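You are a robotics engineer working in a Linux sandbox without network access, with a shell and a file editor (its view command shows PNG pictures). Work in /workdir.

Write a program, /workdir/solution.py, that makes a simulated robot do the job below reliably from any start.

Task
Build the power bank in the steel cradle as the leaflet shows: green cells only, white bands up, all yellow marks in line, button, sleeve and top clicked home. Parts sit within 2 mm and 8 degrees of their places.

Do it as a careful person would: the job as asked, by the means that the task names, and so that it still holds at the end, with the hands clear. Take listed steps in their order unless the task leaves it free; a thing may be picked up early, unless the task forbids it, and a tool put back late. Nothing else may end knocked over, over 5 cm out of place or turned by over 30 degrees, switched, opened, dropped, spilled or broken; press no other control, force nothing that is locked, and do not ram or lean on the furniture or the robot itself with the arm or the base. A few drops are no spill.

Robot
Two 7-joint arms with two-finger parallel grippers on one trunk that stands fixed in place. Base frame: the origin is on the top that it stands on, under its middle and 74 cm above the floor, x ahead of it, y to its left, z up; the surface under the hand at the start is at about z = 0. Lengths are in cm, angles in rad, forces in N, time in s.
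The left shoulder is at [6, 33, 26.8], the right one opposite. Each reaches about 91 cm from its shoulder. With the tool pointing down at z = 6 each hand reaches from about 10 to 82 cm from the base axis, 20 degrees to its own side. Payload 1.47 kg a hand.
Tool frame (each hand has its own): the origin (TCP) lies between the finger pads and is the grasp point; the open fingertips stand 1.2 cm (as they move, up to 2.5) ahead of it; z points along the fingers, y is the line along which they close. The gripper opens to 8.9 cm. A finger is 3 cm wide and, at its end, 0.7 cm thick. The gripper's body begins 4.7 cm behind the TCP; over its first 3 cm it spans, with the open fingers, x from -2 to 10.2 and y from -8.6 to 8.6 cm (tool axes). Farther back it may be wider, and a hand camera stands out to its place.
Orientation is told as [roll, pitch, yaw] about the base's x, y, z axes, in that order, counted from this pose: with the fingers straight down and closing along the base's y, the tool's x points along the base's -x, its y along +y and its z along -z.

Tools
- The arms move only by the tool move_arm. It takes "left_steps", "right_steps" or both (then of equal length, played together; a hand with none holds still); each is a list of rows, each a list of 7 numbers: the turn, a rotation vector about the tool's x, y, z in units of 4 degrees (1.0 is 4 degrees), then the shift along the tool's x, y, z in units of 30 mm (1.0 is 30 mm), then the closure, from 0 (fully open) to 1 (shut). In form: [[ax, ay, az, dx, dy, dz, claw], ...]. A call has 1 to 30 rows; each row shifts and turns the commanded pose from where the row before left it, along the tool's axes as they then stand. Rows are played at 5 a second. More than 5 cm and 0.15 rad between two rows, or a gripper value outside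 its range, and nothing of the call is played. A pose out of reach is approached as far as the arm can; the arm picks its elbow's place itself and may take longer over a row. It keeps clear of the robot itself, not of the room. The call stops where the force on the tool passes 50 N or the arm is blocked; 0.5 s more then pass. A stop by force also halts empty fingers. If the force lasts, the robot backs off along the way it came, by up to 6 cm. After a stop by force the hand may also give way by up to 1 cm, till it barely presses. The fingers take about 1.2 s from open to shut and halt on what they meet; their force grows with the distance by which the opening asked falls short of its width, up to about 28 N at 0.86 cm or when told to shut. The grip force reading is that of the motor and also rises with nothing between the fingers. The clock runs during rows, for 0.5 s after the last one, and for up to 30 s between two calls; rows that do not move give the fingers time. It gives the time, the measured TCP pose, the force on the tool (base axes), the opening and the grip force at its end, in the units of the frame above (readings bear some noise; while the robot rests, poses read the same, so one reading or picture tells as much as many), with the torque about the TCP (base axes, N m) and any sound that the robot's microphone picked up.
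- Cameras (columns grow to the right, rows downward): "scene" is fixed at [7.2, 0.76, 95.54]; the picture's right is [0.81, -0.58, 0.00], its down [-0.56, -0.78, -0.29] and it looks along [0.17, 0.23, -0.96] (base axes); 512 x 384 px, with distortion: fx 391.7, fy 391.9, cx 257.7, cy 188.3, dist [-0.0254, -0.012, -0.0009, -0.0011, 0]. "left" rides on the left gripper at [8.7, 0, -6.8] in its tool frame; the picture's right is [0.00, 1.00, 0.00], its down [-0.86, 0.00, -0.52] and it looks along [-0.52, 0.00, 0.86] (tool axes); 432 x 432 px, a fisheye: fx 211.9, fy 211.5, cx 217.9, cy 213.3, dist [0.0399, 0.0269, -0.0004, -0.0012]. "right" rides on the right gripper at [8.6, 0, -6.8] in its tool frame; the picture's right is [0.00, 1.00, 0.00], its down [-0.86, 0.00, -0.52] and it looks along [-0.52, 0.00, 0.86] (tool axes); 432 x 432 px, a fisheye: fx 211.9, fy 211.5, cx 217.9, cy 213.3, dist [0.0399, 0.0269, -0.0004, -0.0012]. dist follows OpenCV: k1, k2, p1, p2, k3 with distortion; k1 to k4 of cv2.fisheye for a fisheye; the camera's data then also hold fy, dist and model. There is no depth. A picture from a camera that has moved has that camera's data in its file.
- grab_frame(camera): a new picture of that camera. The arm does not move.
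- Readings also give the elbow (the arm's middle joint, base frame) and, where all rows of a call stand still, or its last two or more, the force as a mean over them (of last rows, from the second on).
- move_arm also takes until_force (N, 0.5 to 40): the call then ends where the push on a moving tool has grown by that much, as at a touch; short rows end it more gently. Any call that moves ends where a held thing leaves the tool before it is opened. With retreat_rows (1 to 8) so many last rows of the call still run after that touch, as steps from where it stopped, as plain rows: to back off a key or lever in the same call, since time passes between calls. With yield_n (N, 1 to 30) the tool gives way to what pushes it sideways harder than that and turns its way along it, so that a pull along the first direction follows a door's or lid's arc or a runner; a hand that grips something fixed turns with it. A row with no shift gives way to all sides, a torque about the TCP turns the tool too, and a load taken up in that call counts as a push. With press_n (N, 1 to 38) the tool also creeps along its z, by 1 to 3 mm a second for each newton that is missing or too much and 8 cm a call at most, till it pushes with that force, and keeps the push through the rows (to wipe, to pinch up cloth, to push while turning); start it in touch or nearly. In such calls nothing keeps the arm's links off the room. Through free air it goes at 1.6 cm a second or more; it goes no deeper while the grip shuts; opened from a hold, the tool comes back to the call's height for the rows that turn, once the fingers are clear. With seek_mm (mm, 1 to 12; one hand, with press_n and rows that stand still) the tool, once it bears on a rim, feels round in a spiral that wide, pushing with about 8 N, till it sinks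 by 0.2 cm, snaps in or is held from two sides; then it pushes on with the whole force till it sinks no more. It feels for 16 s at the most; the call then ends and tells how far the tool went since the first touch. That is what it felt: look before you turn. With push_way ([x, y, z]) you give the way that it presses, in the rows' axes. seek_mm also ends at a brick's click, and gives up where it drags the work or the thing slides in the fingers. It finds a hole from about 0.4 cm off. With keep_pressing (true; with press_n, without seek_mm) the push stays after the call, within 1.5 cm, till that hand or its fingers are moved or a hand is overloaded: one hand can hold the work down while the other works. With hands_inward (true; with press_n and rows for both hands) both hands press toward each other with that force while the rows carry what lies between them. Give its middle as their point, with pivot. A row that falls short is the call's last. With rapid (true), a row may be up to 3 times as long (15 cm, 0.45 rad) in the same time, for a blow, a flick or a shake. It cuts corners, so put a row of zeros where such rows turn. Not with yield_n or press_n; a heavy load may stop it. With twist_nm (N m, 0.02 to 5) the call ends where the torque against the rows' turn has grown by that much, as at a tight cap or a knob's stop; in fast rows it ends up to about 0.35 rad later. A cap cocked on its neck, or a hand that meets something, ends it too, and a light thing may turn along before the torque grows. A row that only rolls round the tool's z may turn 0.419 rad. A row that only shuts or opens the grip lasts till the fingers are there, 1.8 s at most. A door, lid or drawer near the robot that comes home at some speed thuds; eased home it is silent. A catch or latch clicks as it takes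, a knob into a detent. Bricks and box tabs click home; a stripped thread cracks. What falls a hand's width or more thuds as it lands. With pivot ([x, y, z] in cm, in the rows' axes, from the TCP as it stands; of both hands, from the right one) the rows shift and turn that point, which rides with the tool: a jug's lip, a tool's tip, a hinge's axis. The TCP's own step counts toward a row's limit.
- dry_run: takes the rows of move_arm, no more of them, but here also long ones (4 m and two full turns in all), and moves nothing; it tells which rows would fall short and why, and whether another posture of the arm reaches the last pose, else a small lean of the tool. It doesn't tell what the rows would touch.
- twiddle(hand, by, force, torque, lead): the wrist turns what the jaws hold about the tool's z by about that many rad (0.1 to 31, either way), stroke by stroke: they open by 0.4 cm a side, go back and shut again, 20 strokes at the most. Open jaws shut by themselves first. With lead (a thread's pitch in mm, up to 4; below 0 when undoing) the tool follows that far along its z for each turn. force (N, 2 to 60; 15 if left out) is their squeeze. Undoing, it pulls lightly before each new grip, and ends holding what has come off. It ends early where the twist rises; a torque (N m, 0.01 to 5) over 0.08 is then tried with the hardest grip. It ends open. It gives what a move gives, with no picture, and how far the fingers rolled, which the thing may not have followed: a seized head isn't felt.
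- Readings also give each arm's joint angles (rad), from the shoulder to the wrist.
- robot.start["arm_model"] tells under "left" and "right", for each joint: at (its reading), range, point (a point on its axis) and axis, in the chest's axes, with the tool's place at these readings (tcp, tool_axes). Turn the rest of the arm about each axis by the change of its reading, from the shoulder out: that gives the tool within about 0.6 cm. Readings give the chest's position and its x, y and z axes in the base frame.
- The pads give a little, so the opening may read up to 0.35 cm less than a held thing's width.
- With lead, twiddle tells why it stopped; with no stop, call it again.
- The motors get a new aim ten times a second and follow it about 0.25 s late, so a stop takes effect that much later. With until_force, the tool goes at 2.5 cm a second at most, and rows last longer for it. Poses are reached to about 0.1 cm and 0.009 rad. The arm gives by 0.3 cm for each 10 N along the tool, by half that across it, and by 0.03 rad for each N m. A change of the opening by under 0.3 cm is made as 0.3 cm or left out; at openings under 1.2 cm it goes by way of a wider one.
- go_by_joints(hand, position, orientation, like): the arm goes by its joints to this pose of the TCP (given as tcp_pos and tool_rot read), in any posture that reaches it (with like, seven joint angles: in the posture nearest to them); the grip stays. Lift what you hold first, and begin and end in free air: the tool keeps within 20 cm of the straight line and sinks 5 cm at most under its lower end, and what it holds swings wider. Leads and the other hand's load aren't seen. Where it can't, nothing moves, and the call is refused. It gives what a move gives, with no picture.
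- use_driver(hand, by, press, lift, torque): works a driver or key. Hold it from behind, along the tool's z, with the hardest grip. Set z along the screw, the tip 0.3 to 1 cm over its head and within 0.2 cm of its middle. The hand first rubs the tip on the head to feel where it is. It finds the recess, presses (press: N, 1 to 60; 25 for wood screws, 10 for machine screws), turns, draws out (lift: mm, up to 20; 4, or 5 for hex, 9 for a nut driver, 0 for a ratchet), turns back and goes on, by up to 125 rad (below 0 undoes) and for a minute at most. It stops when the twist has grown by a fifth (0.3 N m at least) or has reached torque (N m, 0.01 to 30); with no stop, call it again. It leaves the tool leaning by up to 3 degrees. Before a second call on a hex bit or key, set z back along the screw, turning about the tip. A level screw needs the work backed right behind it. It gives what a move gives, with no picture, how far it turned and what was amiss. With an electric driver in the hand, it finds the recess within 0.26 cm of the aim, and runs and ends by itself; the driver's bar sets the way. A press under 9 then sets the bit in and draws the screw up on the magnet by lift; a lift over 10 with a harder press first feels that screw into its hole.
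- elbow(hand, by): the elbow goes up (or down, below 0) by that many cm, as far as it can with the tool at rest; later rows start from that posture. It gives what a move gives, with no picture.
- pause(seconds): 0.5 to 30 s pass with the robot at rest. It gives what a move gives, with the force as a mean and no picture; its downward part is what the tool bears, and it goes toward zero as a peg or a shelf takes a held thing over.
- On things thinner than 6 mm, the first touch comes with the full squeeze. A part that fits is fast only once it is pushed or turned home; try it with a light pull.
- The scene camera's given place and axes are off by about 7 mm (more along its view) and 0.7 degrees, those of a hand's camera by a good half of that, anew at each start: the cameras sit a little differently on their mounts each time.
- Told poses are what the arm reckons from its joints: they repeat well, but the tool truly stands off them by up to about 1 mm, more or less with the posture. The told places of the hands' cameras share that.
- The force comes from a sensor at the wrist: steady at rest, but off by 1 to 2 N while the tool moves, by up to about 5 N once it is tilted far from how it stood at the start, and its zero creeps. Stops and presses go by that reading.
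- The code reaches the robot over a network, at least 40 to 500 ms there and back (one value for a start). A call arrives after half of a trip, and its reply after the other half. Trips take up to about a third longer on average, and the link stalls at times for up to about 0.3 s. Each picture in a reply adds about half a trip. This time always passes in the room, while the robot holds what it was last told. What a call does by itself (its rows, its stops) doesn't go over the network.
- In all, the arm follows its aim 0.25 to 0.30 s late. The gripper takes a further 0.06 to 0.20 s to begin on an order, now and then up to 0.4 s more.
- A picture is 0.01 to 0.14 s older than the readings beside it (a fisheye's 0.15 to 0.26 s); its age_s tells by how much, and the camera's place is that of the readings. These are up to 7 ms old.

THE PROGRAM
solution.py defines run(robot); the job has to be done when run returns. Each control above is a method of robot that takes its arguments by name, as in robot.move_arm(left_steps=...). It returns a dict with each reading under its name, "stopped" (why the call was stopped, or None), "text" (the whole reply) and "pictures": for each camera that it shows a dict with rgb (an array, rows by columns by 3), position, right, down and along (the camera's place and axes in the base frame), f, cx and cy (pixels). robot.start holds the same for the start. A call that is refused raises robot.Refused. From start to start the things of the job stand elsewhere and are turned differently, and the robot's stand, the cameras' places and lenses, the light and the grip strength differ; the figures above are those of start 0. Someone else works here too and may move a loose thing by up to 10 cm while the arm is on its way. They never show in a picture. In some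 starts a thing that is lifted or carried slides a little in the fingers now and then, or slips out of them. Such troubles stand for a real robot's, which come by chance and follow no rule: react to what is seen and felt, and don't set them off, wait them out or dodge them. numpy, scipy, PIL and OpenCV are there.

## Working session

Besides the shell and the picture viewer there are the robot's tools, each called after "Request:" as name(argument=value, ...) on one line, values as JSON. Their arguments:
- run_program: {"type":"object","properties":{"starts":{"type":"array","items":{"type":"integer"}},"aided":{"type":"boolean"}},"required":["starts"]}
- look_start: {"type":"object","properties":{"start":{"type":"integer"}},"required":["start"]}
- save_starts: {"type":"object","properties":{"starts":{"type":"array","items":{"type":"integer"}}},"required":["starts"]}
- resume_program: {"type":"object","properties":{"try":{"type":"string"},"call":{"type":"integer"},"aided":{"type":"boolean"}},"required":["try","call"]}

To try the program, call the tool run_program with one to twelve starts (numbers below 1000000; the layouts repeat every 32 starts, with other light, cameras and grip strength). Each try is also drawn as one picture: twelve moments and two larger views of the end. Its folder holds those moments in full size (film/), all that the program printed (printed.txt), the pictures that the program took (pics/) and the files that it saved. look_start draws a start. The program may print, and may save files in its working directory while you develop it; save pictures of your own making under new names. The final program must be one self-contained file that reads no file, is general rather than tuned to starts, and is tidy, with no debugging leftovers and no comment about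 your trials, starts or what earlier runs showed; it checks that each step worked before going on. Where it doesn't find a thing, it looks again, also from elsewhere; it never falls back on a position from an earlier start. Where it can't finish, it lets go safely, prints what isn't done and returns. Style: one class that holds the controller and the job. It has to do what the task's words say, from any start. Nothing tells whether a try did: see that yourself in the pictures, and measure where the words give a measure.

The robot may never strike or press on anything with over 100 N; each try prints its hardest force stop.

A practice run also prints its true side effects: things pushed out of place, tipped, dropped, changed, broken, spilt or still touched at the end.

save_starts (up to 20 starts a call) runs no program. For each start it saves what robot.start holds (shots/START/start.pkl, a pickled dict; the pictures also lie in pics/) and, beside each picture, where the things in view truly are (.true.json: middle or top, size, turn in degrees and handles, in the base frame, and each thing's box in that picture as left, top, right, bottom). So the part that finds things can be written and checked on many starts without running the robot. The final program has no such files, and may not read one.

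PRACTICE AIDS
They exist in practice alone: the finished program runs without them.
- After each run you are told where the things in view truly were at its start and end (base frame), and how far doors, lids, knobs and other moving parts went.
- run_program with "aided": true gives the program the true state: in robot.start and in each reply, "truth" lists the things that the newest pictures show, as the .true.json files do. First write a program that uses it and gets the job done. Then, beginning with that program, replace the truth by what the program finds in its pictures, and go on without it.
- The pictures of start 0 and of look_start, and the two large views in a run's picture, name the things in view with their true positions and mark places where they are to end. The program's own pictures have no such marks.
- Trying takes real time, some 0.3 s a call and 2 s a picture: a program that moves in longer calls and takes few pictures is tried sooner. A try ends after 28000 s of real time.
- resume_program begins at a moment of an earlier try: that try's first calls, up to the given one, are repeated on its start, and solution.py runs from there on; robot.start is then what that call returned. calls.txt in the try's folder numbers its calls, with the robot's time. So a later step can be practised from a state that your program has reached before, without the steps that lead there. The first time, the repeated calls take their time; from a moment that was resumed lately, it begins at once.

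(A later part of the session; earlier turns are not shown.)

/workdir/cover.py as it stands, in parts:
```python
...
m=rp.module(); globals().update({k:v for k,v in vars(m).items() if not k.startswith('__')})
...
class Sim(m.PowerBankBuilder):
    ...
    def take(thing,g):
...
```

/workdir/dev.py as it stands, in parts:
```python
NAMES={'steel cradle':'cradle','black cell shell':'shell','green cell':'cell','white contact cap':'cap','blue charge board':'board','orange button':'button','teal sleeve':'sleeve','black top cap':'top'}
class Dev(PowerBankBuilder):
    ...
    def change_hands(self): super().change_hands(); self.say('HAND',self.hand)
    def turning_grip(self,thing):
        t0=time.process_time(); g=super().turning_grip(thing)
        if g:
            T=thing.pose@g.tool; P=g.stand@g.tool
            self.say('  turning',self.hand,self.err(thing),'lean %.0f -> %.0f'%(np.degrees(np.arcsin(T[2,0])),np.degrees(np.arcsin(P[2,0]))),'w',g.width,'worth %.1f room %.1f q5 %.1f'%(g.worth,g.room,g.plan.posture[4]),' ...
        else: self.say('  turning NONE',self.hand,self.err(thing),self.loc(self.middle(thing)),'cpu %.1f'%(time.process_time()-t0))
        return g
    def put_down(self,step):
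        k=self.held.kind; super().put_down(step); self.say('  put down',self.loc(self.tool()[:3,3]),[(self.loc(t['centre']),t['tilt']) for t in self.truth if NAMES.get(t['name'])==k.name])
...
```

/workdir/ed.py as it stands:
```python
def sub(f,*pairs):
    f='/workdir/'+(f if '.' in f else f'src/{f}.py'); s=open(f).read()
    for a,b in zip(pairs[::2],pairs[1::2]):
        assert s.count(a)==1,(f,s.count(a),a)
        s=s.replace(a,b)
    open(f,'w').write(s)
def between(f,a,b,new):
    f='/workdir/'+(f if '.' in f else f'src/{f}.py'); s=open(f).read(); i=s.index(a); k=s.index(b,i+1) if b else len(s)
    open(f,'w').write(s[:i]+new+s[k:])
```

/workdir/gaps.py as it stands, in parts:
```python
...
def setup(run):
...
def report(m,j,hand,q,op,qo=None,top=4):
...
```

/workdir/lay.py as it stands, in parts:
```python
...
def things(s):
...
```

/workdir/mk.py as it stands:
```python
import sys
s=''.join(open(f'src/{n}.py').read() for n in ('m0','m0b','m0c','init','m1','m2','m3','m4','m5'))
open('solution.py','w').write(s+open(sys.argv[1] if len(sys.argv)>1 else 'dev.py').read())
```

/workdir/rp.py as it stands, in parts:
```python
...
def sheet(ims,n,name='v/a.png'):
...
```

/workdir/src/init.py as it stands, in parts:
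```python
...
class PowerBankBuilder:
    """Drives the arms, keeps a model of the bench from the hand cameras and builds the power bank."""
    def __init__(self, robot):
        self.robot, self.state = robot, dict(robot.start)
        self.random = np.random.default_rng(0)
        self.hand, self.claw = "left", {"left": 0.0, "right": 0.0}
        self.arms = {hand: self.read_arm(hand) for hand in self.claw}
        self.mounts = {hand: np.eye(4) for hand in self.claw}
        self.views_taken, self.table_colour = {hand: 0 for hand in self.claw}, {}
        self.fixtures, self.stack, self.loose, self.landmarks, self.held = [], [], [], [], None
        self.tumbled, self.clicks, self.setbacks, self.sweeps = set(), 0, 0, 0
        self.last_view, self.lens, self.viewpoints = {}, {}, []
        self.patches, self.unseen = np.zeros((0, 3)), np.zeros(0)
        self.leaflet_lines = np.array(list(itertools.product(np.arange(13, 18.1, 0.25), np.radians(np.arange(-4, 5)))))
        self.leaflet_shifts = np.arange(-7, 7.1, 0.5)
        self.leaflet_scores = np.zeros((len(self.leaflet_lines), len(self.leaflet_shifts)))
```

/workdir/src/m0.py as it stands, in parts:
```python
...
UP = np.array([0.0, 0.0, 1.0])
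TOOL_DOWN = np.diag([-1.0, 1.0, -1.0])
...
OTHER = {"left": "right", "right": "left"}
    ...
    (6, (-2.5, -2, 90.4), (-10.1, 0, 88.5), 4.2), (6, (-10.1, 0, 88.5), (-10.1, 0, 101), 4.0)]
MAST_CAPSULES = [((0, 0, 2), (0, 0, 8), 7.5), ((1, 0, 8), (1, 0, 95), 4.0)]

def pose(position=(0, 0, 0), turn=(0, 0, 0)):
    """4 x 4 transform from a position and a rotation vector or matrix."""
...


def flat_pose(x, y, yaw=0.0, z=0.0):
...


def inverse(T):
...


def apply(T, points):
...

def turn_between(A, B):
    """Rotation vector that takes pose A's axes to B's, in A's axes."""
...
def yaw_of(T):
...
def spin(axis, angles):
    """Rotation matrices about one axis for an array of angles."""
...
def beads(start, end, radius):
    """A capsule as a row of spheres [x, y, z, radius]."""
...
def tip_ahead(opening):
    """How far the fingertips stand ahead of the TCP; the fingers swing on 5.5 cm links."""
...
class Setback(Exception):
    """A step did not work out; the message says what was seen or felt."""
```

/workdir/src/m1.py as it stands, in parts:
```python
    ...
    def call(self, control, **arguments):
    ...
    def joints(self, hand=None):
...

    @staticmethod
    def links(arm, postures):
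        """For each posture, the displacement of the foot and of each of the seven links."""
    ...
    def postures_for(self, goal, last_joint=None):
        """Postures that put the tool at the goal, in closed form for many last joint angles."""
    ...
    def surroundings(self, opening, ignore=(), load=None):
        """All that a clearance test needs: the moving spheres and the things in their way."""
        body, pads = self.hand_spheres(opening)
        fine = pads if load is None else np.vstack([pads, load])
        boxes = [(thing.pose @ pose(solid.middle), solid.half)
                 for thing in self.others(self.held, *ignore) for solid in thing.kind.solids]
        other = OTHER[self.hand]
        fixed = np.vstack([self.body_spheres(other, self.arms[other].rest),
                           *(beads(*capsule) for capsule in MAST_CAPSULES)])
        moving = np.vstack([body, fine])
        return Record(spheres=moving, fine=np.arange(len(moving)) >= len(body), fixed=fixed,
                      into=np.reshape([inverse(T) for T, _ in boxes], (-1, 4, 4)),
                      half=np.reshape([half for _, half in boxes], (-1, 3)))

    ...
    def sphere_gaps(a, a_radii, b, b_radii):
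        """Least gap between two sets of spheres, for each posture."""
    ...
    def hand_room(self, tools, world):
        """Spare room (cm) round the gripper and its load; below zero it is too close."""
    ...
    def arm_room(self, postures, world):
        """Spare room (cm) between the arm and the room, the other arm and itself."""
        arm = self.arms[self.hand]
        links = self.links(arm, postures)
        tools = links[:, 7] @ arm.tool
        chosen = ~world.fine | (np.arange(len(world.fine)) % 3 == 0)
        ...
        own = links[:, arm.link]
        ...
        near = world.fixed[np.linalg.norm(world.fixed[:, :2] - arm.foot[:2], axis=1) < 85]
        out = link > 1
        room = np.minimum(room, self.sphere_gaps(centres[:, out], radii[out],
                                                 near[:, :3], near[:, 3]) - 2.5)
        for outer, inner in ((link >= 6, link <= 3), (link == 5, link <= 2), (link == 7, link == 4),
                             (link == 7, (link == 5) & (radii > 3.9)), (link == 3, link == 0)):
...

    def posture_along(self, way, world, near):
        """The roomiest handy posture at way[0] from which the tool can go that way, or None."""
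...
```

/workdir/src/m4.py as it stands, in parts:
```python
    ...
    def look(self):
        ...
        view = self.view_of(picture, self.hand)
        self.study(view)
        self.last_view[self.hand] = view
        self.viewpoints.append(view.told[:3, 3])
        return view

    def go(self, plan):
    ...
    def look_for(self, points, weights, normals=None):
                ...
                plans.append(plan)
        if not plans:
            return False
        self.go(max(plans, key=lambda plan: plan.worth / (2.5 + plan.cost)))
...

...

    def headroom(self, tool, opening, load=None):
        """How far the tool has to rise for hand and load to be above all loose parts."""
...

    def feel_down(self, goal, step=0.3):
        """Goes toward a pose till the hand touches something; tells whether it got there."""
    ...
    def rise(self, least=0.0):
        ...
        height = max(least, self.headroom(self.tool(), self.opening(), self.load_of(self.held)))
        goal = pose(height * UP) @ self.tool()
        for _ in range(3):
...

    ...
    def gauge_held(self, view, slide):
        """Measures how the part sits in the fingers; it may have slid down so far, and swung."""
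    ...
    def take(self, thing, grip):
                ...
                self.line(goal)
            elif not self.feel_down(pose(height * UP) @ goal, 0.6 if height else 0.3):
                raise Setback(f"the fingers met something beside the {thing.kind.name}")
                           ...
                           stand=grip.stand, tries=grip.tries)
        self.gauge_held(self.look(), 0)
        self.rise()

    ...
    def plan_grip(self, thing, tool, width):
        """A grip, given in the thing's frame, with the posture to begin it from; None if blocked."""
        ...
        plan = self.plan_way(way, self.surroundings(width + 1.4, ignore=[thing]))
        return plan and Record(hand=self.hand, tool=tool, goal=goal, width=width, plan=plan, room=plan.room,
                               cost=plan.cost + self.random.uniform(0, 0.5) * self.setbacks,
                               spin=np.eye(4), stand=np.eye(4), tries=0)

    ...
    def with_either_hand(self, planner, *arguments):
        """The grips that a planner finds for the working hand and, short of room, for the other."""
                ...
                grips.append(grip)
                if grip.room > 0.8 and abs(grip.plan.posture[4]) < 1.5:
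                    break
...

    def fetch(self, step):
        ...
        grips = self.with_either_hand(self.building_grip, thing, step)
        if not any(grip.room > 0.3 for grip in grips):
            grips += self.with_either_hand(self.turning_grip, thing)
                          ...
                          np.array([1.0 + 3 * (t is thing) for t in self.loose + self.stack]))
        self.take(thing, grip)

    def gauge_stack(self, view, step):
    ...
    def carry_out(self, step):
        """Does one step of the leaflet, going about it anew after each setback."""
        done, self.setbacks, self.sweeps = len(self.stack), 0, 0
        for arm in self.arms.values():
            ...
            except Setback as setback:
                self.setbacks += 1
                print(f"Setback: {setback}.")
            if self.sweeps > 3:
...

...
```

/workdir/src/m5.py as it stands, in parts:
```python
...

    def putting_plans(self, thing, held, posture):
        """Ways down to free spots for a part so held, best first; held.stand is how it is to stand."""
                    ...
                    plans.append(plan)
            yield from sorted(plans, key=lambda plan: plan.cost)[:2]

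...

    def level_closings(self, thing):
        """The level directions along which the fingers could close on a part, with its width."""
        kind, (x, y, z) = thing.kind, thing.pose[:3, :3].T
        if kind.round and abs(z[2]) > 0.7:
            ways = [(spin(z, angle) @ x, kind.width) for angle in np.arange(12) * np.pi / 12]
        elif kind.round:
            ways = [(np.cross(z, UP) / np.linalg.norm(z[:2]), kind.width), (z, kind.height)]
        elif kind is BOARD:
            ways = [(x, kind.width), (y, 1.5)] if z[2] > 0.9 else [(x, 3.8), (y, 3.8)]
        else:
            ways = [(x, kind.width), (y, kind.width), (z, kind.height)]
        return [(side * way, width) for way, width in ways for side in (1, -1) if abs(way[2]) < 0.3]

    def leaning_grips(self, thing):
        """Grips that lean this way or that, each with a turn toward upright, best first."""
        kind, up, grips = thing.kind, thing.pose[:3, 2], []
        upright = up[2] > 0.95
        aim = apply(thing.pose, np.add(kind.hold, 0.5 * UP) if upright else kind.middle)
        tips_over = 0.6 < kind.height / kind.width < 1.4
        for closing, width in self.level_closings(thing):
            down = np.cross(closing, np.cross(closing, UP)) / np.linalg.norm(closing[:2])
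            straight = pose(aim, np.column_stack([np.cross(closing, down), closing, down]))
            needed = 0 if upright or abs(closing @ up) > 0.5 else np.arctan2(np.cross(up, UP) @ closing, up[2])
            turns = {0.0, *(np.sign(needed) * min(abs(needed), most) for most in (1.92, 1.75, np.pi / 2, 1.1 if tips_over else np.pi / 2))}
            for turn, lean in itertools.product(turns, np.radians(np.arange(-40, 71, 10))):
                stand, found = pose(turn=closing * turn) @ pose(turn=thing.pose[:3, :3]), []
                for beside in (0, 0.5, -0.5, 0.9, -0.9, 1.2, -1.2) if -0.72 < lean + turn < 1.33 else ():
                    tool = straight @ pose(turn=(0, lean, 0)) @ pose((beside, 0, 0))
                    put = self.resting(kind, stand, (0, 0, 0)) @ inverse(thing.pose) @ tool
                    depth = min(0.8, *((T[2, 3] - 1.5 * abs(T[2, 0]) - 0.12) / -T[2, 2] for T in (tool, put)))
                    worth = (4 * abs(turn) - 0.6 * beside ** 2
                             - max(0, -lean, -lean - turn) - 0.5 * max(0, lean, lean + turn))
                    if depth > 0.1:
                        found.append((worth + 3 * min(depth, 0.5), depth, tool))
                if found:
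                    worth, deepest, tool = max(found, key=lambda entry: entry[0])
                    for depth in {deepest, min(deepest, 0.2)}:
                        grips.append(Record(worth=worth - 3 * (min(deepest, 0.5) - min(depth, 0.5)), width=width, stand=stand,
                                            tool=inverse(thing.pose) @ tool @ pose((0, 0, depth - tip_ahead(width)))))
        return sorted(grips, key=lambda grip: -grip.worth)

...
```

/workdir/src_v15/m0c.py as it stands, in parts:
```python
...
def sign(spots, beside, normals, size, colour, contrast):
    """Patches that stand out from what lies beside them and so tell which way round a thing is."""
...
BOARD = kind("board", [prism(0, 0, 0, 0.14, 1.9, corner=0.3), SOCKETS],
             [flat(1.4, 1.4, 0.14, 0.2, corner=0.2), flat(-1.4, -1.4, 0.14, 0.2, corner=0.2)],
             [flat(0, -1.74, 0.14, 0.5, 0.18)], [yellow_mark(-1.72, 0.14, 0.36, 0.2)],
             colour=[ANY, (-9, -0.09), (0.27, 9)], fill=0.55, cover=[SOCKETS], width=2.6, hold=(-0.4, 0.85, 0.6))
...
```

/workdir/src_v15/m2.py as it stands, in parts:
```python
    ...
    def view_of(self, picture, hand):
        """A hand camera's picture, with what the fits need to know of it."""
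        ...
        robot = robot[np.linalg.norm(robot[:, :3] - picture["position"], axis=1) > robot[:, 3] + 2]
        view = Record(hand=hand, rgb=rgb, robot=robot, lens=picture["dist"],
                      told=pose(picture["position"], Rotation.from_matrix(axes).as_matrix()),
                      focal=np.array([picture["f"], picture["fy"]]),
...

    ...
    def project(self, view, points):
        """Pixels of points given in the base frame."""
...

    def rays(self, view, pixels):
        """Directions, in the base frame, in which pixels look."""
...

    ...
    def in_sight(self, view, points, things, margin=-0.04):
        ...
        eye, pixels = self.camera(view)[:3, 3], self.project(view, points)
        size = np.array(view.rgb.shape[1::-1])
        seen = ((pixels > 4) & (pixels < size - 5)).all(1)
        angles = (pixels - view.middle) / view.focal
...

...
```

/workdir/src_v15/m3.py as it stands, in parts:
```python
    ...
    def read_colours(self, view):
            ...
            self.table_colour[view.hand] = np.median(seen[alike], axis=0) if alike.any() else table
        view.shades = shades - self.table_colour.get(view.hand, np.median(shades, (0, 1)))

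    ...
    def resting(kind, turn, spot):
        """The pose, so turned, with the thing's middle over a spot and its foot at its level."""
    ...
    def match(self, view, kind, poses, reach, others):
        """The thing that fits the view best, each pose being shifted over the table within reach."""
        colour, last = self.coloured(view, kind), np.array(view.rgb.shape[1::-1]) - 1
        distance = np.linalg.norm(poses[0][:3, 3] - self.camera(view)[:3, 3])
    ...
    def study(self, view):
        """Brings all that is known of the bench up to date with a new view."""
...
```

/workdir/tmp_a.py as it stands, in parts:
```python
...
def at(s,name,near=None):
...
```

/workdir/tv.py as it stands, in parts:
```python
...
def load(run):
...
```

View /workdir/v/a.png

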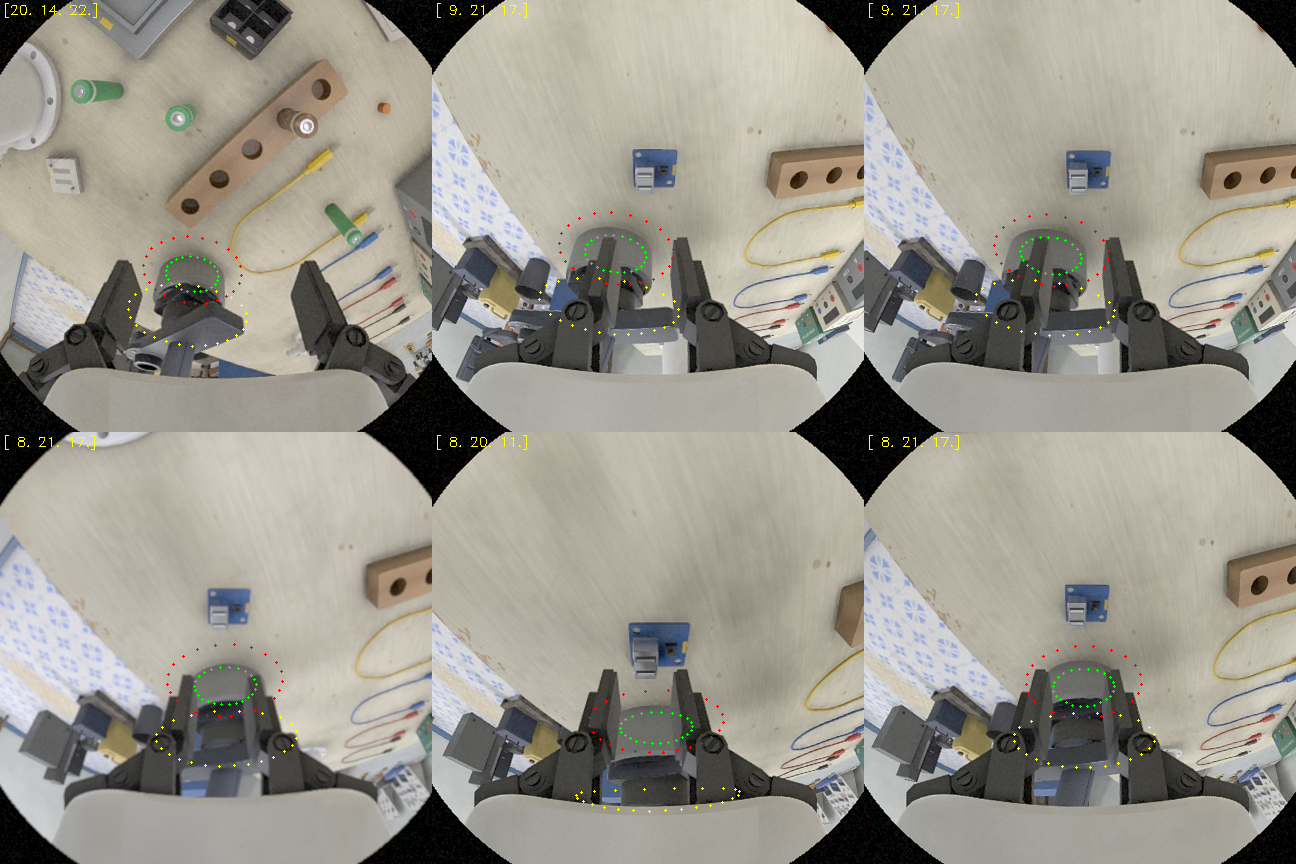

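```bash
cd /workdir; rm -rf src_v19; cp -r src src_v19; cat > tmp_e.py <<'E'
from ed import *
sub('m0',"MAST_CAPSULES = [((0, 0, 2), (0, 0, 8), 7.5), ((1, 0, 8), (1, 0, 95), 4.0)]",
"""MAST_CAPSULES = [((0, 0, 2), (0, 0, 8), 6.0), ((1, 0, 8), (1, 0, 95), 4.0)]
# The zone round an arm's foot, with its flange and plugs, that the robot keeps its hands out of.
FOOT_CAPSULES = [((1.7, 0, 5.5), (-2.7, 0, 5.5), 6.1), ((0.9, 0, 10), (-2.2, 0, 10), 6.0),
                 ((0.9, 0, 15), (-0.9, 0, 15), 5.9)]""")
sub('m1',"""        moving = np.vstack([body, fine])
        return Record(spheres=moving, fine=np.arange(len(moving)) >= len(body), fixed=fixed,
""","""        feet = np.vstack([beads(arm.foot + a, arm.foot + b, radius)
                          for arm in self.arms.values() for a, b, radius in FOOT_CAPSULES])
        moving = np.vstack([body, fine])
        return Record(spheres=moving, fine=np.arange(len(moving)) >= len(body),
                      fixed=fixed, feet=feet,
""","""        out = link > 1
        room = np.minimum(room, self.sphere_gaps(centres[:, out], radii[out],
                                                 near[:, :3], near[:, 3]) - 2.5)
""","""        for outer, fixed in ((link > 1, near), (link > 4, world.feet)):
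            room = np.minimum(room, self.sphere_gaps(centres[:, outer], radii[outer],
                                                     fixed[:, :3], fixed[:, 3]) - 2.5)
""")
sub('m2',"""        view = Record(hand=hand, rgb=rgb, robot=robot, lens=picture["dist"],
""","""        view = Record(hand=hand, rgb=rgb, size=np.array(rgb.shape[1::-1]), robot=robot,
                      lens=picture["dist"],
""","""        size = np.array(view.rgb.shape[1::-1])
        seen = ((pixels > 4) & (pixels < size - 5)).all(1)""","""        seen = ((pixels > 4) & (pixels < view.size - 5)).all(1)""")
between('m2',"    def rays(","    @staticmethod\n    def sample","")
sub('m3',"np.array(view.rgb.shape[1::-1]) - 1","view.size - 1",
"view.shades = shades - self.table_colour.get(view.hand, np.median(shades, (0, 1)))",
"""table = self.table_colour.get(view.hand, np.median(shades, (0, 1)))
        view.shades = (shades - table).astype(np.float32)""")
sub('m4',"""        self.study(view)
        self.last_view[self.hand] = view
""","""        self.study(view)
        old, self.last_view[self.hand] = self.last_view[self.hand], view
        old.rgb, old.edges, old.shades = None, None, old.shades.astype(np.float16)
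""",
"""        return plan and Record(hand=self.hand, tool=tool, goal=goal, width=width, plan=plan, room=plan.room,
                               cost=plan.cost + self.random.uniform(0, 0.5) * self.setbacks,
""","""        doubt = sum(np.exp(-np.sum(np.square([*(T[:3, 3] - goal[:3, 3]) / 2, *turn_between(T, goal) / 0.4])))
                    for T in self.failed_grips)
        return plan and Record(hand=self.hand, tool=tool, goal=goal, width=width, plan=plan, room=plan.room,
                               cost=plan.cost + 6 * doubt,
""",
"""        self.take(thing, grip)
""","""        self.failed_grips.append(grip.goal)
        self.take(thing, grip)
""",
"""        self.gauge_held(self.look(), 0)
""","""        self.failed_grips.pop()
        self.gauge_held(self.look(), 0)
""",
"done, self.setbacks, self.sweeps = len(self.stack), 0, 0","done, self.failed_grips, self.sweeps = len(self.stack), [], 0",
"                self.setbacks += 1\n","",
"if grip.room > 0.8 and abs(grip.plan.posture[4]) < 1.5:","if grip.room > 0.8 and grip.cost < 9 and grip.stand[2, 2] > 0.3 and abs(grip.plan.posture[4]) < 1.5:",
"if not any(grip.room > 0.3 for grip in grips):","if not any(grip.room > 0.3 and grip.cost < 12 for grip in grips):")
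sub('init',"self.tumbled, self.clicks, self.setbacks, self.sweeps = set(), 0, 0, 0","self.tumbled, self.failed_grips, self.clicks, self.sweeps = set(), [], 0, 0")
sub('m5',"""    def putting_plans(self, thing, held, posture):""","""    def putting_plans(self, thing, held, posture):""",
"yield from sorted(plans, key=lambda plan: plan.cost)[:2]","yield from sorted(plans, key=lambda plan: plan.cost)[:2 if held.stand[2, 2] > 0.3 else 8]")
between('m5',"    def put_down(","        if not plans:\n            raise Setback(f\"there is no free spot",'''    def prospect(self, thing, step):
        """The room, up to 1 cm, for the grip that a part would need next; -1 if there is none."""
        if thing.pose[2, 2] > 0.95:
            grips = self.with_either_hand(self.building_grip, thing, step)
        elif thing.pose[2, 2] > 0.3:  # let go, it tips over onto its foot
            return 1
        else:
            grips = filter(None, (self.plan_grip(thing, option.tool, option.width)
                                  for option in self.leaning_grips(thing)[:12] if option.turn))
        return max((min(grip.room, 1) for grip in grips), default=-1)

    def put_down(self, step):
        """Sets the held part down on a free spot from which it can be built in, if there is one."""
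        held, plans = self.held, []
        for plan in self.putting_plans(held, held, self.joints()):
            self.held = None
            plans.append((self.prospect(Record(kind=held.kind, pose=plan.tool @ held.in_hand), step), plan))
            self.held = held
            if plans[-1][0] == 1:
                break
''')
between('m5',"    def level_closings(","    def turning_grip(",'''    def level_closings(self, thing):
        """Level directions along which the fingers could close on a part.

        Each comes with the part's width there, the point to aim at and how low the tips may go.
        """
        kind, (x, y, z) = thing.kind, thing.pose[:3, :3].T
        aim = apply(thing.pose, np.add(kind.hold, 0.5 * UP) if z[2] > 0.95 else kind.middle)
        if kind.round and abs(z[2]) > 0.7:
            ways = [(spin(z, angle) @ x, kind.width, aim, 0) for angle in np.arange(12) * np.pi / 12]
        elif kind.round:
            ways = [(np.cross(z, UP) / np.linalg.norm(z[:2]), kind.width, aim, 0), (z, kind.height, aim, 0)]
        elif kind is BOARD and z[2] > 0.95:  # across the sockets, a finger has to stay above the switch
            ways = [(x, kind.width, aim, 0), (y, 1.5, aim + 0.4 * UP, 0.95)]
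        elif kind is BOARD:
            ways = [(x, 3.8, aim, 0), (y, 3.8, aim, 0)]
        else:
            ways = [(x, kind.width, aim, 0), (y, kind.width, aim, 0), (z, kind.height, aim, 0)]
        return [(side * way, *rest) for way, *rest in ways for side in (1, -1) if abs(way[2]) < 0.3]

    def leaning_grips(self, thing):
        """Grips that lean this way or that, each with a turn toward upright, best first."""
        kind, up, grips = thing.kind, thing.pose[:3, 2], []
        upright = up[2] > 0.95
        tips_over = 0.6 < kind.height / kind.width < 1.4
        for closing, width, aim, floor in self.level_closings(thing):
            down = np.cross(closing, np.cross(closing, UP)) / np.linalg.norm(closing[:2])
            straight = pose(aim, np.column_stack([np.cross(closing, down), closing, down]))
            needed = 0 if upright or abs(closing @ up) > 0.5 else np.arctan2(np.cross(up, UP) @ closing, up[2])
            turns = {0.0, *(np.sign(needed) * min(abs(needed), most) for most in (1.92, 1.75, np.pi / 2, 1.1 if tips_over else np.pi / 2))}
            shifts = (0, 1.4, -1.4) if upright and width > 4 else (0,)
            for turn, lean, shift in itertools.product(turns, np.radians(np.arange(-40, 71, 10)), shifts):
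                stand, found = pose(turn=closing * turn) @ pose(turn=thing.pose[:3, :3]), []
                for beside in (0, 0.5, -0.5, 0.9, -0.9, 1.2, -1.2) if -0.72 < lean + turn < 1.33 else ():
                    tool = straight @ pose((shift, 0, 0), (0, lean, 0)) @ pose((beside, 0, 0))
                    put = self.resting(kind, stand, (0, 0, 0)) @ inverse(thing.pose) @ tool
                    depth = min(0.8, *((T[2, 3] - 1.5 * abs(T[2, 0]) - 0.12 - floor) / -T[2, 2] for T in (tool, put)))
                    worth = (4 * abs(turn) - 0.6 * beside ** 2 - 0.4 * abs(shift) - floor
                             - max(0, -lean, -lean - turn) - 0.5 * max(0, lean, lean + turn))
                    if depth > 0.1:
                        found.append((worth + 3 * min(depth, 0.5), depth, tool))
                if found:
                    worth, deepest, tool = max(found, key=lambda entry: entry[0])
                    for depth in {deepest, min(deepest, 0.2)}:
                        grips.append(Record(worth=worth - 3 * (min(deepest, 0.5) - min(depth, 0.5)), width=width, stand=stand, turn=turn,
                                            tool=inverse(thing.pose) @ tool @ pose((0, 0, depth - tip_ahead(width)))))
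        return sorted(grips, key=lambda grip: -grip.worth)

''')
E
python3 tmp_e.py && python3 mk.py; tail -8 cover.py; python3 - <<'E'
import sys; sys.path.insert(0,'/workdir')
from cover import *
for s in range(32):
    o=[(m.NAMES[t['name']],round(float(np.hypot(t['centre'][0]-6,t['centre'][1]-33)),1),int(np.degrees(np.arctan2(t['centre'][1]-33,t['centre'][0]-6)))) for t in things(s) if t['name'] in m.NAMES and np.hypot(t['centre'][0]-6,t['centre'][1]-33)<13]
    if o: print(s,o)
E
```

```text
  for s in map(int,sys.argv[1:]):
    j=setup(s,True); t0=time.time(); out=[]
    for st in STEPS:
        c=[t for t in j.loose if t.kind is st.kind]
        if c: play(j,c[0],st,out)
        else: out.append('unseen '+st.kind.name)
        j.stack.append(Record(kind=st.kind,pose=j.seat_of(st),seat=st.seat,sightings=[]))
    print(s,j.stack[0].pose[:2,3],'%.0fs'%(time.time()-t0),'rests',*[j.tools_at(j.arms[h].rest,h)[0][:3,3] for h in j.arms],*['\n    '+o for o in out],flush=True)
8 [('cell', 9.9, -69), ('cell', 11.0, 34)]
18 [('cell', 10.1, -113)]
20 [('top', 11.6, 23), ('cell', 10.9, -8), ('button', 7.8, 98)]
23 [('cell', 10.8, 68)]
24 [('cap', 10.2, -27)]
30 [('cell', 13.0, -52), ('cap', 11.2, -111)]
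31 [('cap', 12.6, -57)]
```

```bash
cd /workdir; (timeout 570 python3 cover.py 8 18 20 23 > v/c1.txt 2>&1 &  timeout 570 python3 cover.py 24 30 31 0 > v/c2.txt 2>&1; wait); cat v/c1.txt v/c2.txt | cut -c1-170
```

```text
8 [32.6 27. ] 121s rests [36.01 32.99 48.  ] [ 35.99 -33.01  48.  ] 
    cell at [  3.3 -23.1] base [ 9.5 23.7]: MOVE left lean 70 room 1.0 q5 -0.1 worth 0.4 25s 
    cell at [-12.5   1. ] base [33.6 39.5]: direct left lean -0 room 3.9 q5 0.1 worth 3.4 5s 
    cell at [-12.3 -17.6] base [15.  39.3]: MOVE left lean -30 room 1.3 q5 0.1 worth 0.8 18s 
    cell at [-18.5   4. ] base [36.6 45.5]: direct left lean 0 room 3.1 q5 0.3 worth 3.4 4s 
    cap at [  3.7 -15.9] base [16.7 23.3]: direct right lean 0 room 1.5 q5 -0.1 worth 2.4 1s 
    board at [ 16.  -27.6] base [ 5. 11.]: MOVE left lean 0 room 0.7 q5 -0.8 worth -1.3 13s 
    board at [-18.5   4. ] base [36.6 45.5]: direct left lean -0 room 2.5 q5 0.2 worth 3.2 1s 
    button at [ 5.1 -9.3] base [23.3 21.9]: direct right lean 0 room 0.8 q5 -0.1 worth 2.4 6s 
    sleeve at [-8.2  9.4] base [42.  35.2]: direct left lean 0 room 3.7 q5 0.1 worth 3.1 3s
18 [32.6 37. ] 132s rests [32.33 18.62 48.  ] [ 35.98 -33.    48.  ] 
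    cell at [ 13.3 -30.6] base [ 2.  23.7]: MOVE left lean -30 room 0.9 q5 0.2 worth 0.2 29s 
    cell at [-18.5   1. ] base [33.6 55.5]: direct left lean 0 room 3.6 q5 0.0 worth 3.5 4s 
    cap at [  1.6 -10. ] base [22.6 35.4]: direct left lean 0 room -0.1 q5 2.6 worth -0.0 22s
20 [27.6 42. ] 139s rests [32.33 18.63 48.  ] [ 35.99 -32.98  48.  ] 
    cell at [ 10.7 -10.8] base [16.8 31.3]: MOVE left lean 50 room 0.9 q5 -0.2 worth 0.2 30s 
    cell at [-18.5   7. ] base [34.6 60.5]: direct left lean -0 room 2.8 q5 -0.0 worth 3.3 5s 
    button at [  1.3 -22.8] base [ 4.8 40.7]: FAIL neither hand can get at the button 
    top at [  4.4 -10.9] base [16.7 37.6]: MOVE left lean -20 room 0.1 q5 -0.9 worth -2.3 16s 
    top at [-12.5   4. ] base [31.6 54.5]: direct left lean 0 room 2.7 q5 -0.0 worth 3.3 1s
23 [32.6 47. ] 80s rests [32.34 18.61 48.  ] [ 35.99 -33.    48.  ] 
    cell at [  4.  -22.6] base [10. 43.]: MOVE left lean -30 room 1.7 q5 0.0 worth 0.9 18s 
    cell at [-15.5 -14. ] base [18.6 62.5]: direct left lean 0 room 4.0 q5 -0.0 worth 3.5 6s
24 [32.6 27. ] 137s rests [36.   32.99 48.  ] [ 35.98 -33.01  48.  ] 
    shell at [ -9.5 -10.5] base [22.1 36.5]: direct right lean 0 room 2.1 q5 -0.8 worth 2.5 1s 
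    cell at [ 10.8 -14.9] base [17.7 16.2]: direct left lean 0 room 3.6 q5 2.4 worth 2.2 11s 
    cap at [ -1.3 -17.5] base [15.1 28.3]: FAIL neither hand can get at the cap 
    board at [  6.9 -29.5] base [ 3.1 20.1]: FAIL no route 
    top at [-20.2 -11. ] base [21.6 47.2]: MOVE left lean 30 room 1.2 q5 -0.5 worth 0.2 7s 
    top at [-15.5   4. ] base [36.6 42.5]: direct left lean -0 room 4.0 q5 0.3 worth 3.3 1s
30 [22.6 27. ] 123s rests [35.99 33.   48.  ] [ 35.99 -33.    48.  ] 
    cell at [ 4.3 -8.7] base [13.9 22.7]: direct right lean 0 room 0.7 q5 -0.1 worth 2.0 12s 
    cell at [-6.4 11.3] base [33.9 33.4]: direct left lean 0 room 1.1 q5 0.1 worth 1.8 3s 
    cap at [  4.4 -20.7] base [ 1.9 22.6]: MOVE left lean 50 room 0.9 q5 -0.1 worth -1.1 20s 
    cap at [11.5 10. ] base [32.6 15.5]: direct left lean -0 room 2.1 q5 -0.0 worth 2.3 3s 
    board at [-21.1   3.8] base [26.4 48.1]: MOVE left lean -10 room 1.9 q5 -0.0 worth 1.0 8s 
    board at [11.5 10. ] base [32.6 15.5]: direct right lean -0 room 4.0 q5 -0.1 worth 3.0 1s 
    sleeve at [-12.8   0.7] base [23.3 39.8]: direct left lean 0 room 1.4 q5 -2.5 worth 1.4 9s 
    top at [-13.1   9.2] base [31.8 40.1]: MOVE left lean 0 room 3.0 q5 -0.3 worth 1.4 12s 
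    top at [11.5 10. ] base [32.6 15.5]: direct right lean 0 room 1.9 q5 -0.1 worth 2.7 2s
31 [32.6 47. ] 128s rests [32.34 18.62 48.  ] [ 35.99 -33.    48.  ] 
    cell at [24.7 20.7] base [53.3 22.3]: MOVE left lean 40 room 3.5 q5 -0.6 worth 0.9 7s 
    cell at [-12.5  -8. ] base [24.6 59.5]: direct left lean 0 room 4.0 q5 0.3 worth 3.5 6s 
    cap at [ 24.7 -19.9] base [12.7 22.3]: MOVE left lean 0 room 1.2 q5 2.5 worth -0.1 34s 
    cap at [-12.5  -8. ] base [24.6 59.5]: direct left lean -0 room 4.0 q5 -0.2 worth 3.5 2s 
    top at [-2.7 10. ] base [42.6 49.7]: MOVE left lean 10 room 4.0 q5 -0.2 worth 0.7 5s 
    top at [-12.5   7. ] base [39.6 59.5]: direct left lean -0 room 4.0 q5 -0.0 worth 3.3 1s
0 [32.6 27. ] 72s rests [36.01 32.99 48.  ] [ 35.99 -33.01  48.  ] 
    shell at [-18.   -9.4] base [23.2 45. ]: MOVE left lean 20 room 3.3 q5 -0.1 worth 1.4 5s 
    shell at [-12.5   7. ] base [39.6 39.5]: direct left lean -0 room 3.4 q5 0.3 worth 3.2 2s 
    board at [ -3.  -11.1] base [21.5 30. ]: direct right lean 0 room 0.4 q5 -0.1 worth 1.3 1s 
    button at [-17.2   1.5] base [34.1 44.2]: direct left lean 0 room 3.5 q5 0.1 worth 3.0 4s 
    top at [3.4 9.3] base [41.9 23.6]: MOVE left lean 0 room 4.0 q5 0.1 worth 1.0 4s 
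    top at [-12.5   7. ] base [39.6 39.5]: direct left lean 0 room 3.8 q5 0.1 worth 3.5 1s
```

```bash
cd /workdir; cat > tmp_e.py <<'E'
from ed import *
between('m4',"    @staticmethod\n    def way_down(","    def headroom(",'''    def raised(self, tool, height):
        """A pose of the tool so much higher: straight up, or slanting away from an arm's foot."""
        away = min((tool[:2, 3] - arm.foot[:2] for arm in self.arms.values()), key=np.linalg.norm)
        distance = np.linalg.norm(away)
        return pose(height * np.r_[away / distance * 0.3 * (distance < 13), 1]) @ tool

    def way_down(self, tool, height):
        """Poses on the way down to a pose of the tool."""
        return [self.raised(tool, h) for h in np.linspace(height, 0, int(height / 1.8) + 2)]

''')
sub('m4',"goal = pose(height * UP) @ self.tool()","goal = self.raised(self.tool(), height)",
"self.feel_down(pose(height * UP) @ goal, 0.6 if height else 0.3)","self.feel_down(self.raised(goal, height), 0.6 if height else 0.3)")
E
python3 tmp_e.py; python3 mk.py; cat > tmp_b.py <<'E'
from tmp_a import *
from gaps import report
for a in eval(sys.argv[1]):
  j,t,st=at(*a); print('##',a,t.pose[:2,3],np.degrees(yaw_of(t.pose)),[(x.kind.name,x.pose[:2,3]) for x in j.loose if x is not t and np.linalg.norm(x.pose[:2,3]-t.pose[:2,3])<16])
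  for j.hand in ('left','right'):
    res=[]
    for o in j.leaning_grips(t):
        goal=t.pose@o.tool; w=j.surroundings(o.width+1.4,ignore=[t]); way=j.way_down(goal,max(4,j.headroom(goal,o.width+1.4)))
        hr=j.hand_room(np.array(way),w).min()
        if hr<0: continue
        best=9
        for T in (way[0],way[len(way)//2],way[-2],way[-1]):
            Q=j.postures_for(T)
            if not len(Q): best=-9; break
            r=j.arm_room(Q[::3],w)
            if r.max()<best: best=r.max(); q=Q[::3][r.argmax()]
        if best>-2.5: res.append((best,'lean %.0f dir %s worth %.1f'%(np.degrees(np.arcsin(goal[2,0])),goal[:2,1],o.worth),q,o.width))
    for b,s,q,wd in sorted(res,key=lambda e:-e[0])[:4]: print(j.hand,'%.1f'%b,s,q,report(m,j,j.hand,q,wd+1.4,j.arms[OTHER[j.hand]].rest,3))
E
timeout 500 python3 tmp_b.py "[(24,'cap'),(20,'button'),(24,'board')]" | cut -c1-220
```

```text
## (24, 'cap') [15.1 28.3] 0.0 [('board', array([ 3.1, 20.1])), ('button', array([20.8, 19.6]))]
left -0.3 lean 70 dir [1. 0.] worth -1.4 [ 0.76  0.5   0.45  2.54 -0.45  1.43 -3.  ] 2.7 pad-L0 z3  5.3 L6-mast z8  8.7 L3-L0 z27
left -0.6 lean 60 dir [1. 0.] worth -1.3 [ 0.42  0.36  0.75  2.68 -0.51  1.33 -3.  ] 2.4 pad-L0 z3  6.2 L6-mast z17  8.6 L5-L2 z36
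left -0.6 lean 70 dir [1. 0.] worth -0.5 [ 0.77  0.5   0.44  2.56 -0.46  1.42 -3.  ] 2.3 pad-L0 z3  5.3 L6-mast z8  8.7 L3-L0 z27
left -0.7 lean 50 dir [0. 1.] worth -0.7 [ 0.81  0.86 -0.76  2.4  -2.56 -1.14 -0.58] 2.6 pad-L0 z3  8.6 G[ 9  0 -8]-L1 z27  8.7 L3-L0 z27
right -0.6 lean 60 dir [1. 0.] worth -1.3 [ 1.35  0.84 -0.06  2.25 -0.29 -1.01  0.06] 2.4 pad-oL0 z3  2.4 L3-mast z42  3.4 L6-mast z8
right -0.7 lean 50 dir [0. 1.] worth -0.7 [-1.83 -1.14  2.79  1.04  1.05  1.61 -2.36] 2.6 pad-oL0 z3  3.8 L3-mast z33  8.7 L3-L0 z27
right -0.7 lean 60 dir [1. 0.] worth -0.4 [ 1.35  0.85 -0.06  2.24 -0.29 -1.01  0.06] 2.2 pad-oL0 z3  2.3 L3-mast z42  3.4 L6-mast z8
right -0.8 lean 50 dir [1. 0.] worth -1.3 [-2.87 -1.01 -2.09  2.06 -2.56  0.38  1.65] 2.8 pad-oL0 z3  7.3 L6-mast z20  8.7 L3-L0 z27
## (20, 'button') [ 4.8 40.7] 145.0 [('top', array([16.7, 37.6]))]
left -0.7 lean 70 dir [-0.77 -0.64] worth -0.9 [ 1.58 -0.45  2.62  2.56  0.29  1.46  2.98] 1.7 pad-L0 z3  8.7 L3-L0 z27  9.4 G[ 9  0 -8]-L1 z27
left -0.9 lean -40 dir [ 1.   -0.09] worth -1.0 [ 0.67 -0.73 -2.08  2.6   2.55 -1.03 -2.42] 1.0 pad-L0 z3  8.7 L3-L0 z27  8.8 L6-L0 z15
left -0.9 lean 60 dir [-0.91 -0.42] worth 0.1 [-0.39 -0.66 -1.6   2.62 -0.3   1.64 -2.57] 3.2 pad-L0 z11  6.6 G[ 9  0 -8]-L1 z27  8.7 L3-L0 z27
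left -1.0 lean -40 dir [ 1.   -0.09] worth -0.1 [ 0.67 -0.73 -2.08  2.61  2.55 -1.03 -2.42] 0.8 pad-L0 z3  8.6 L6-L0 z15  8.7 L3-L0 z27
## (24, 'board') [ 3.1 20.1] 176.0 []
left 0.3 lean 70 dir [-0.07 -1.  ] worth -1.8 [ 1.89  0.45  0.75  2.63 -0.68  1.54 -3.  ] 3.5 L4-mast z45  5.4 G[ 0 -4 -4]-L0 z7  6.3 L3-mast z52
left 0.2 lean 70 dir [-0.07 -1.  ] worth -1.1 [ 1.89  0.45  0.74  2.64 -0.68  1.53 -3.  ] 3.5 L4-mast z45  5.3 G[ 0 -4 -4]-L0 z7  6.3 L3-mast z52
left 0.1 lean 60 dir [-0.07 -1.  ] worth -1.7 [ 2.18  0.9   0.59  2.44  2.35 -1.26  0.45] 3.4 L4-mast z39  5.1 G[ 0 -4 -4]-L0 z7  5.4 L3-mast z39
left 0.0 lean 60 dir [-0.07 -1.  ] worth -1.3 [ 2.22  0.88  0.55  2.44  2.36 -1.24  0.42] 4.1 L4-mast z39  5.0 G[ 0 -4 -4]-L0 z7  6.2 L3-mast z39
right -0.0 lean 70 dir [0.07 1.  ] worth -1.8 [-2.8  -1.23 -2.12  1.81  0.2   0.99 -2.06] 3.9 G[ 0  4 -4]-oL0 z7  8.7 L3-L0 z27  10.4 L6-oL0 z11
right -0.1 lean 70 dir [0.07 1.  ] worth -1.1 [-2.83 -1.28 -2.08  1.81  0.13  0.98 -2.01] 3.8 G[ 0  4 -4]-oL0 z7  8.7 L3-L0 z27  10.2 L6-oL0 z11
right -0.2 lean -30 dir [-0.07 -1.  ] worth -1.4 [-2.85 -1.89 -1.38  1.92 -1.41  1.52  2.26] 3.3 G[ 0 -4 -4]-oL0 z11  5.0 L6-oL2 z27  7.9 L3-L0 z23
right -0.2 lean -30 dir [-0.07 -1.  ] worth -1.7 [-2.85 -1.9  -1.38  1.92 -1.41  1.53  2.26] 3.3 G[ 0 -4 -4]-oL0 z11  5.0 L6-oL2 z27  7.8 L3-L0 z23
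```

```bash
cd /workdir; cat > x8.py <<'E'


def run(robot):
    j=PowerBankBuilder(robot); j.hand='right'; out=[]
    for b in (-0.1,-0.9):
        T=flat_pose(0,0,b)@flat_pose(26,0,0,42)@pose(turn=TOOL_DOWN)@pose(turn=(0,1.5,0))
        for roll in (0,np.pi/2,-np.pi/2):
            p=j.posture_along([T@pose(turn=(0,0,roll))],j.surroundings(8.8),j.joints())
            if p: break
        else: continue
        j.go(p); j.call('pause',seconds=0.5); out.append(j.call('grab_frame',camera='right')['pictures']['right'])
    import pickle; pickle.dump((robot.start['pictures']['scene']['position'],out),open('data.pkl','wb'))
E
python3 mk.py x8.py; python3 - <<'E'
import pickle,numpy as np
print([np.round(pickle.load(open(f'/workdir/shots/{s}/start.pkl','rb'))['pictures']['scene']['position']).tolist() for s in range(0,32,2)])
E
```

```text
[[7.0, 1.0, 96.0], [3.0, 5.0, 97.0], [-54.0, -11.0, 54.0], [3.0, 27.0, 102.0], [-1.0, -4.0, 99.0], [30.0, 79.0, 139.0], [3.0, 57.0, 100.0], [33.0, 65.0, 108.0], [22.0, 42.0, 114.0], [8.0, -24.0, 83.0], [-30.0, -64.0, 79.0], [33.0, 74.0, 147.0], [6.0, 2.0, 99.0], [17.0, 38.0, 118.0], [43.0, 59.0, 110.0], [-16.0, -35.0, 64.0]]
```

Request:
run_program(starts=[1])

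```text
start 1: the program crashed; ended at 12 s after 9 calls; force stops 0; side effects: none; picture: runs/021_start1/film.png
truly, at the start (base frame, cm): black cell shell middle [41.9, 46.0, 1.8], turned 92.0 degrees; green cell middle [49.8, 26.6, 3.3], turned 129.0 degrees; green cell middle [54.4, 44.5, 3.3], turned 40.0 degrees; green cell middle [48.1, 40.2, 3.3], turned 129.0 degrees; green cell middle [58.0, 21.0, 3.3], turned -137.0 degrees; white contact cap middle [68.9, 27.9, 0.8], turned -46.0 degrees; blue charge board middle [39.1, 32.9, 0.8], turned -72.0 degrees; orange button middle [49.3, 44.6, 0.6], turned -9.0 degrees; teal sleeve middle [56.7, 51.6, 2.7], turned 134.0 degrees; black top cap middle [71.0, 42.9, 0.6], turned 111.0 degrees; wiring chart middle [38.9, -27.6, 14.0], turned -135.0 degrees; phone tester middle [18.1, -25.9, 4.7], turned -135.0 degrees; bench supply middle [27.6, -16.3, 4.0], turned -135.0 degrees; bench meter middle [37.2, -6.8, 4.0], turned -135.0 degrees; steel cradle middle [56.3, 31.4, 1.2], turned -135.0 degrees; wooden cell stand middle [41.1, 21.1, 1.1], turned -135.0 degrees
truly, at the end (base frame, cm): black cell shell middle [41.9, 46.0, 1.8], turned 92.0 degrees; green cell middle [49.8, 26.6, 3.3], turned 129.0 degrees; green cell middle [54.4, 44.5, 3.3], turned 40.0 degrees; green cell middle [48.1, 40.2, 3.3], turned 129.0 degrees; green cell middle [58.0, 21.0, 3.3], turned -137.0 degrees; white contact cap middle [68.9, 27.9, 0.8], turned -46.0 degrees; blue charge board middle [39.1, 32.9, 0.8], turned -72.0 degrees; orange button middle [49.3, 44.6, 0.6], turned -9.0 degrees; teal sleeve middle [56.7, 51.6, 2.7], turned 134.0 degrees; black top cap middle [71.0, 42.9, 0.6], turned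 111.0 degrees; steel cradle middle [56.3, 31.4, 1.2], turned -135.0 degrees; wiring chart middle [38.9, -27.6, 14.0], turned -135.0 degrees; wooden cell stand middle [41.1, 21.1, 1.1], turned -135.0 degrees; rusty cell middle [44.1, 18.1, 3.8], turned -135.0 degrees; bench supply middle [27.6, -16.3, 4.0], turned -135.0 degrees; phone tester middle [18.1, -25.9, 4.7], turned -135.0 degrees
Traceback (most recent call last):
  File "solution.py", line 1671, in run
    j.go(p); j.call('pause',seconds=0.5); out.append(j.call('grab_frame',camera='right')['pictures']['right'])
    ~~~~^^^
  File "solution.py", line 1059, in go
    self.travel(plan.posture, self.surroundings(self.opening(), load=self.load_of(self.held)))
    ~~~~~~~~~~~^^^^^^^^^^^^^^^^^^^^^^^^^^^^^^^^^^^^^^^^^^^^^^^^^^^^^^^^^^^^^^^^^^^^^^^^^^^^^^^
  File "solution.py", line 605, in travel
    raise Setback("there is no free route for the arm")
<run_path>.Setback: there is no free route for the arm
```

```bash
cd /workdir; python3 mk.py; cat runs/021_start1/calls.txt; ls runs/021_start1/pics; cat > tmp_c.py <<'E'
from gaps import *
import json
m,j,log=setup('019_start254'); ims=[]
for f in sorted(glob.glob('runs/021_start1/pics/*right.json'))[1:]:
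    d=json.load(open(f)); d['rgb']=cv2.imread(f[:-5]+'.png')[...,::-1].copy(); print(d['position'],d['along'])
    v=j.view_of(d,'right'); im=cv2.resize((255*(d['rgb']/255)**.6).astype(np.uint8),None,fx=2,fy=2)
    for y,col in((0,(255,0,0)),(2,(0,255,0)),(-2,(0,255,0)),(4,(255,255,0)),(-4,(255,255,0))):
        for p in 2*j.project(v,np.array([(0,y,z) for z in range(0,100,5)])): cv2.circle(im,(int(p[0]),int(p[1])),2,col,-1)
    ims.append(im)
if ims: sheet(ims,len(ims))
E
python3 tmp_c.py
```

```text
1 1.2 s go_by_joints
2 2.2 s go_by_joints
3 3.5 s go_by_joints
4 4.4 s go_by_joints
5 6.7 s go_by_joints
6 7.7 s go_by_joints
7 9.1 s go_by_joints
8 10.6 s go_by_joints
9 12.0 s go_by_joints
000_left.json
000_left.png
000_right.json
000_right.png
000_scene.json
000_scene.png
```

View /workdir/v/a.png

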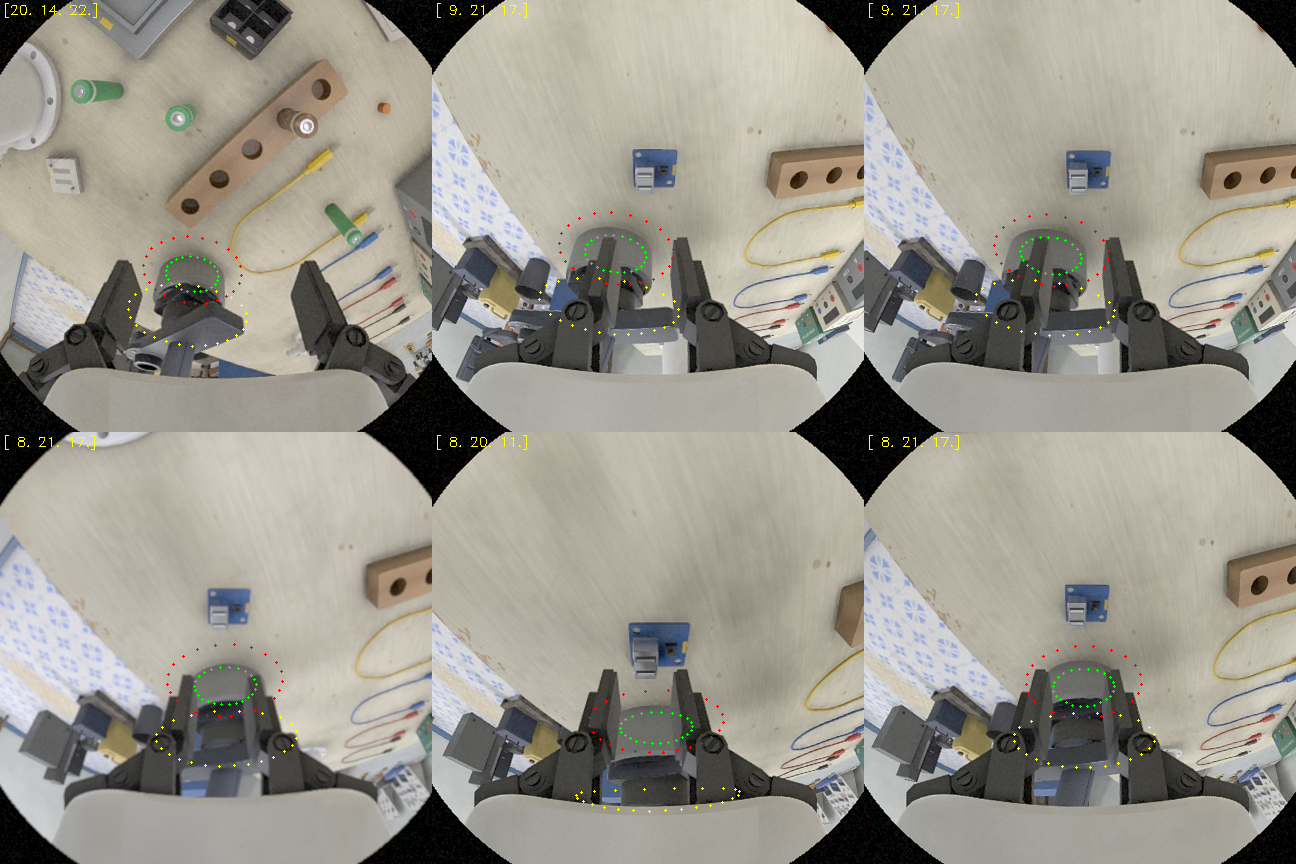

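```bash
cd /workdir; python3 - <<'E'
import cv2,glob,numpy as np
f=sorted(glob.glob('/workdir/runs/021_start1/film/*'));print(len(f),cv2.imread(f[0]).shape)
g=[f[0],f[6],f[11]]+[sorted(glob.glob(f'/workdir/runs/{r}/film/*'))[0] for r in('019_start244','019_start248','019_start107')]
ims=[cv2.resize(cv2.imread(x),(426,320)) for x in g]
cv2.imwrite('/workdir/v/a.png',np.vstack([np.hstack(ims[:3]),np.hstack(ims[3:])]))
E
```

```text
12 (400, 640, 3)
```

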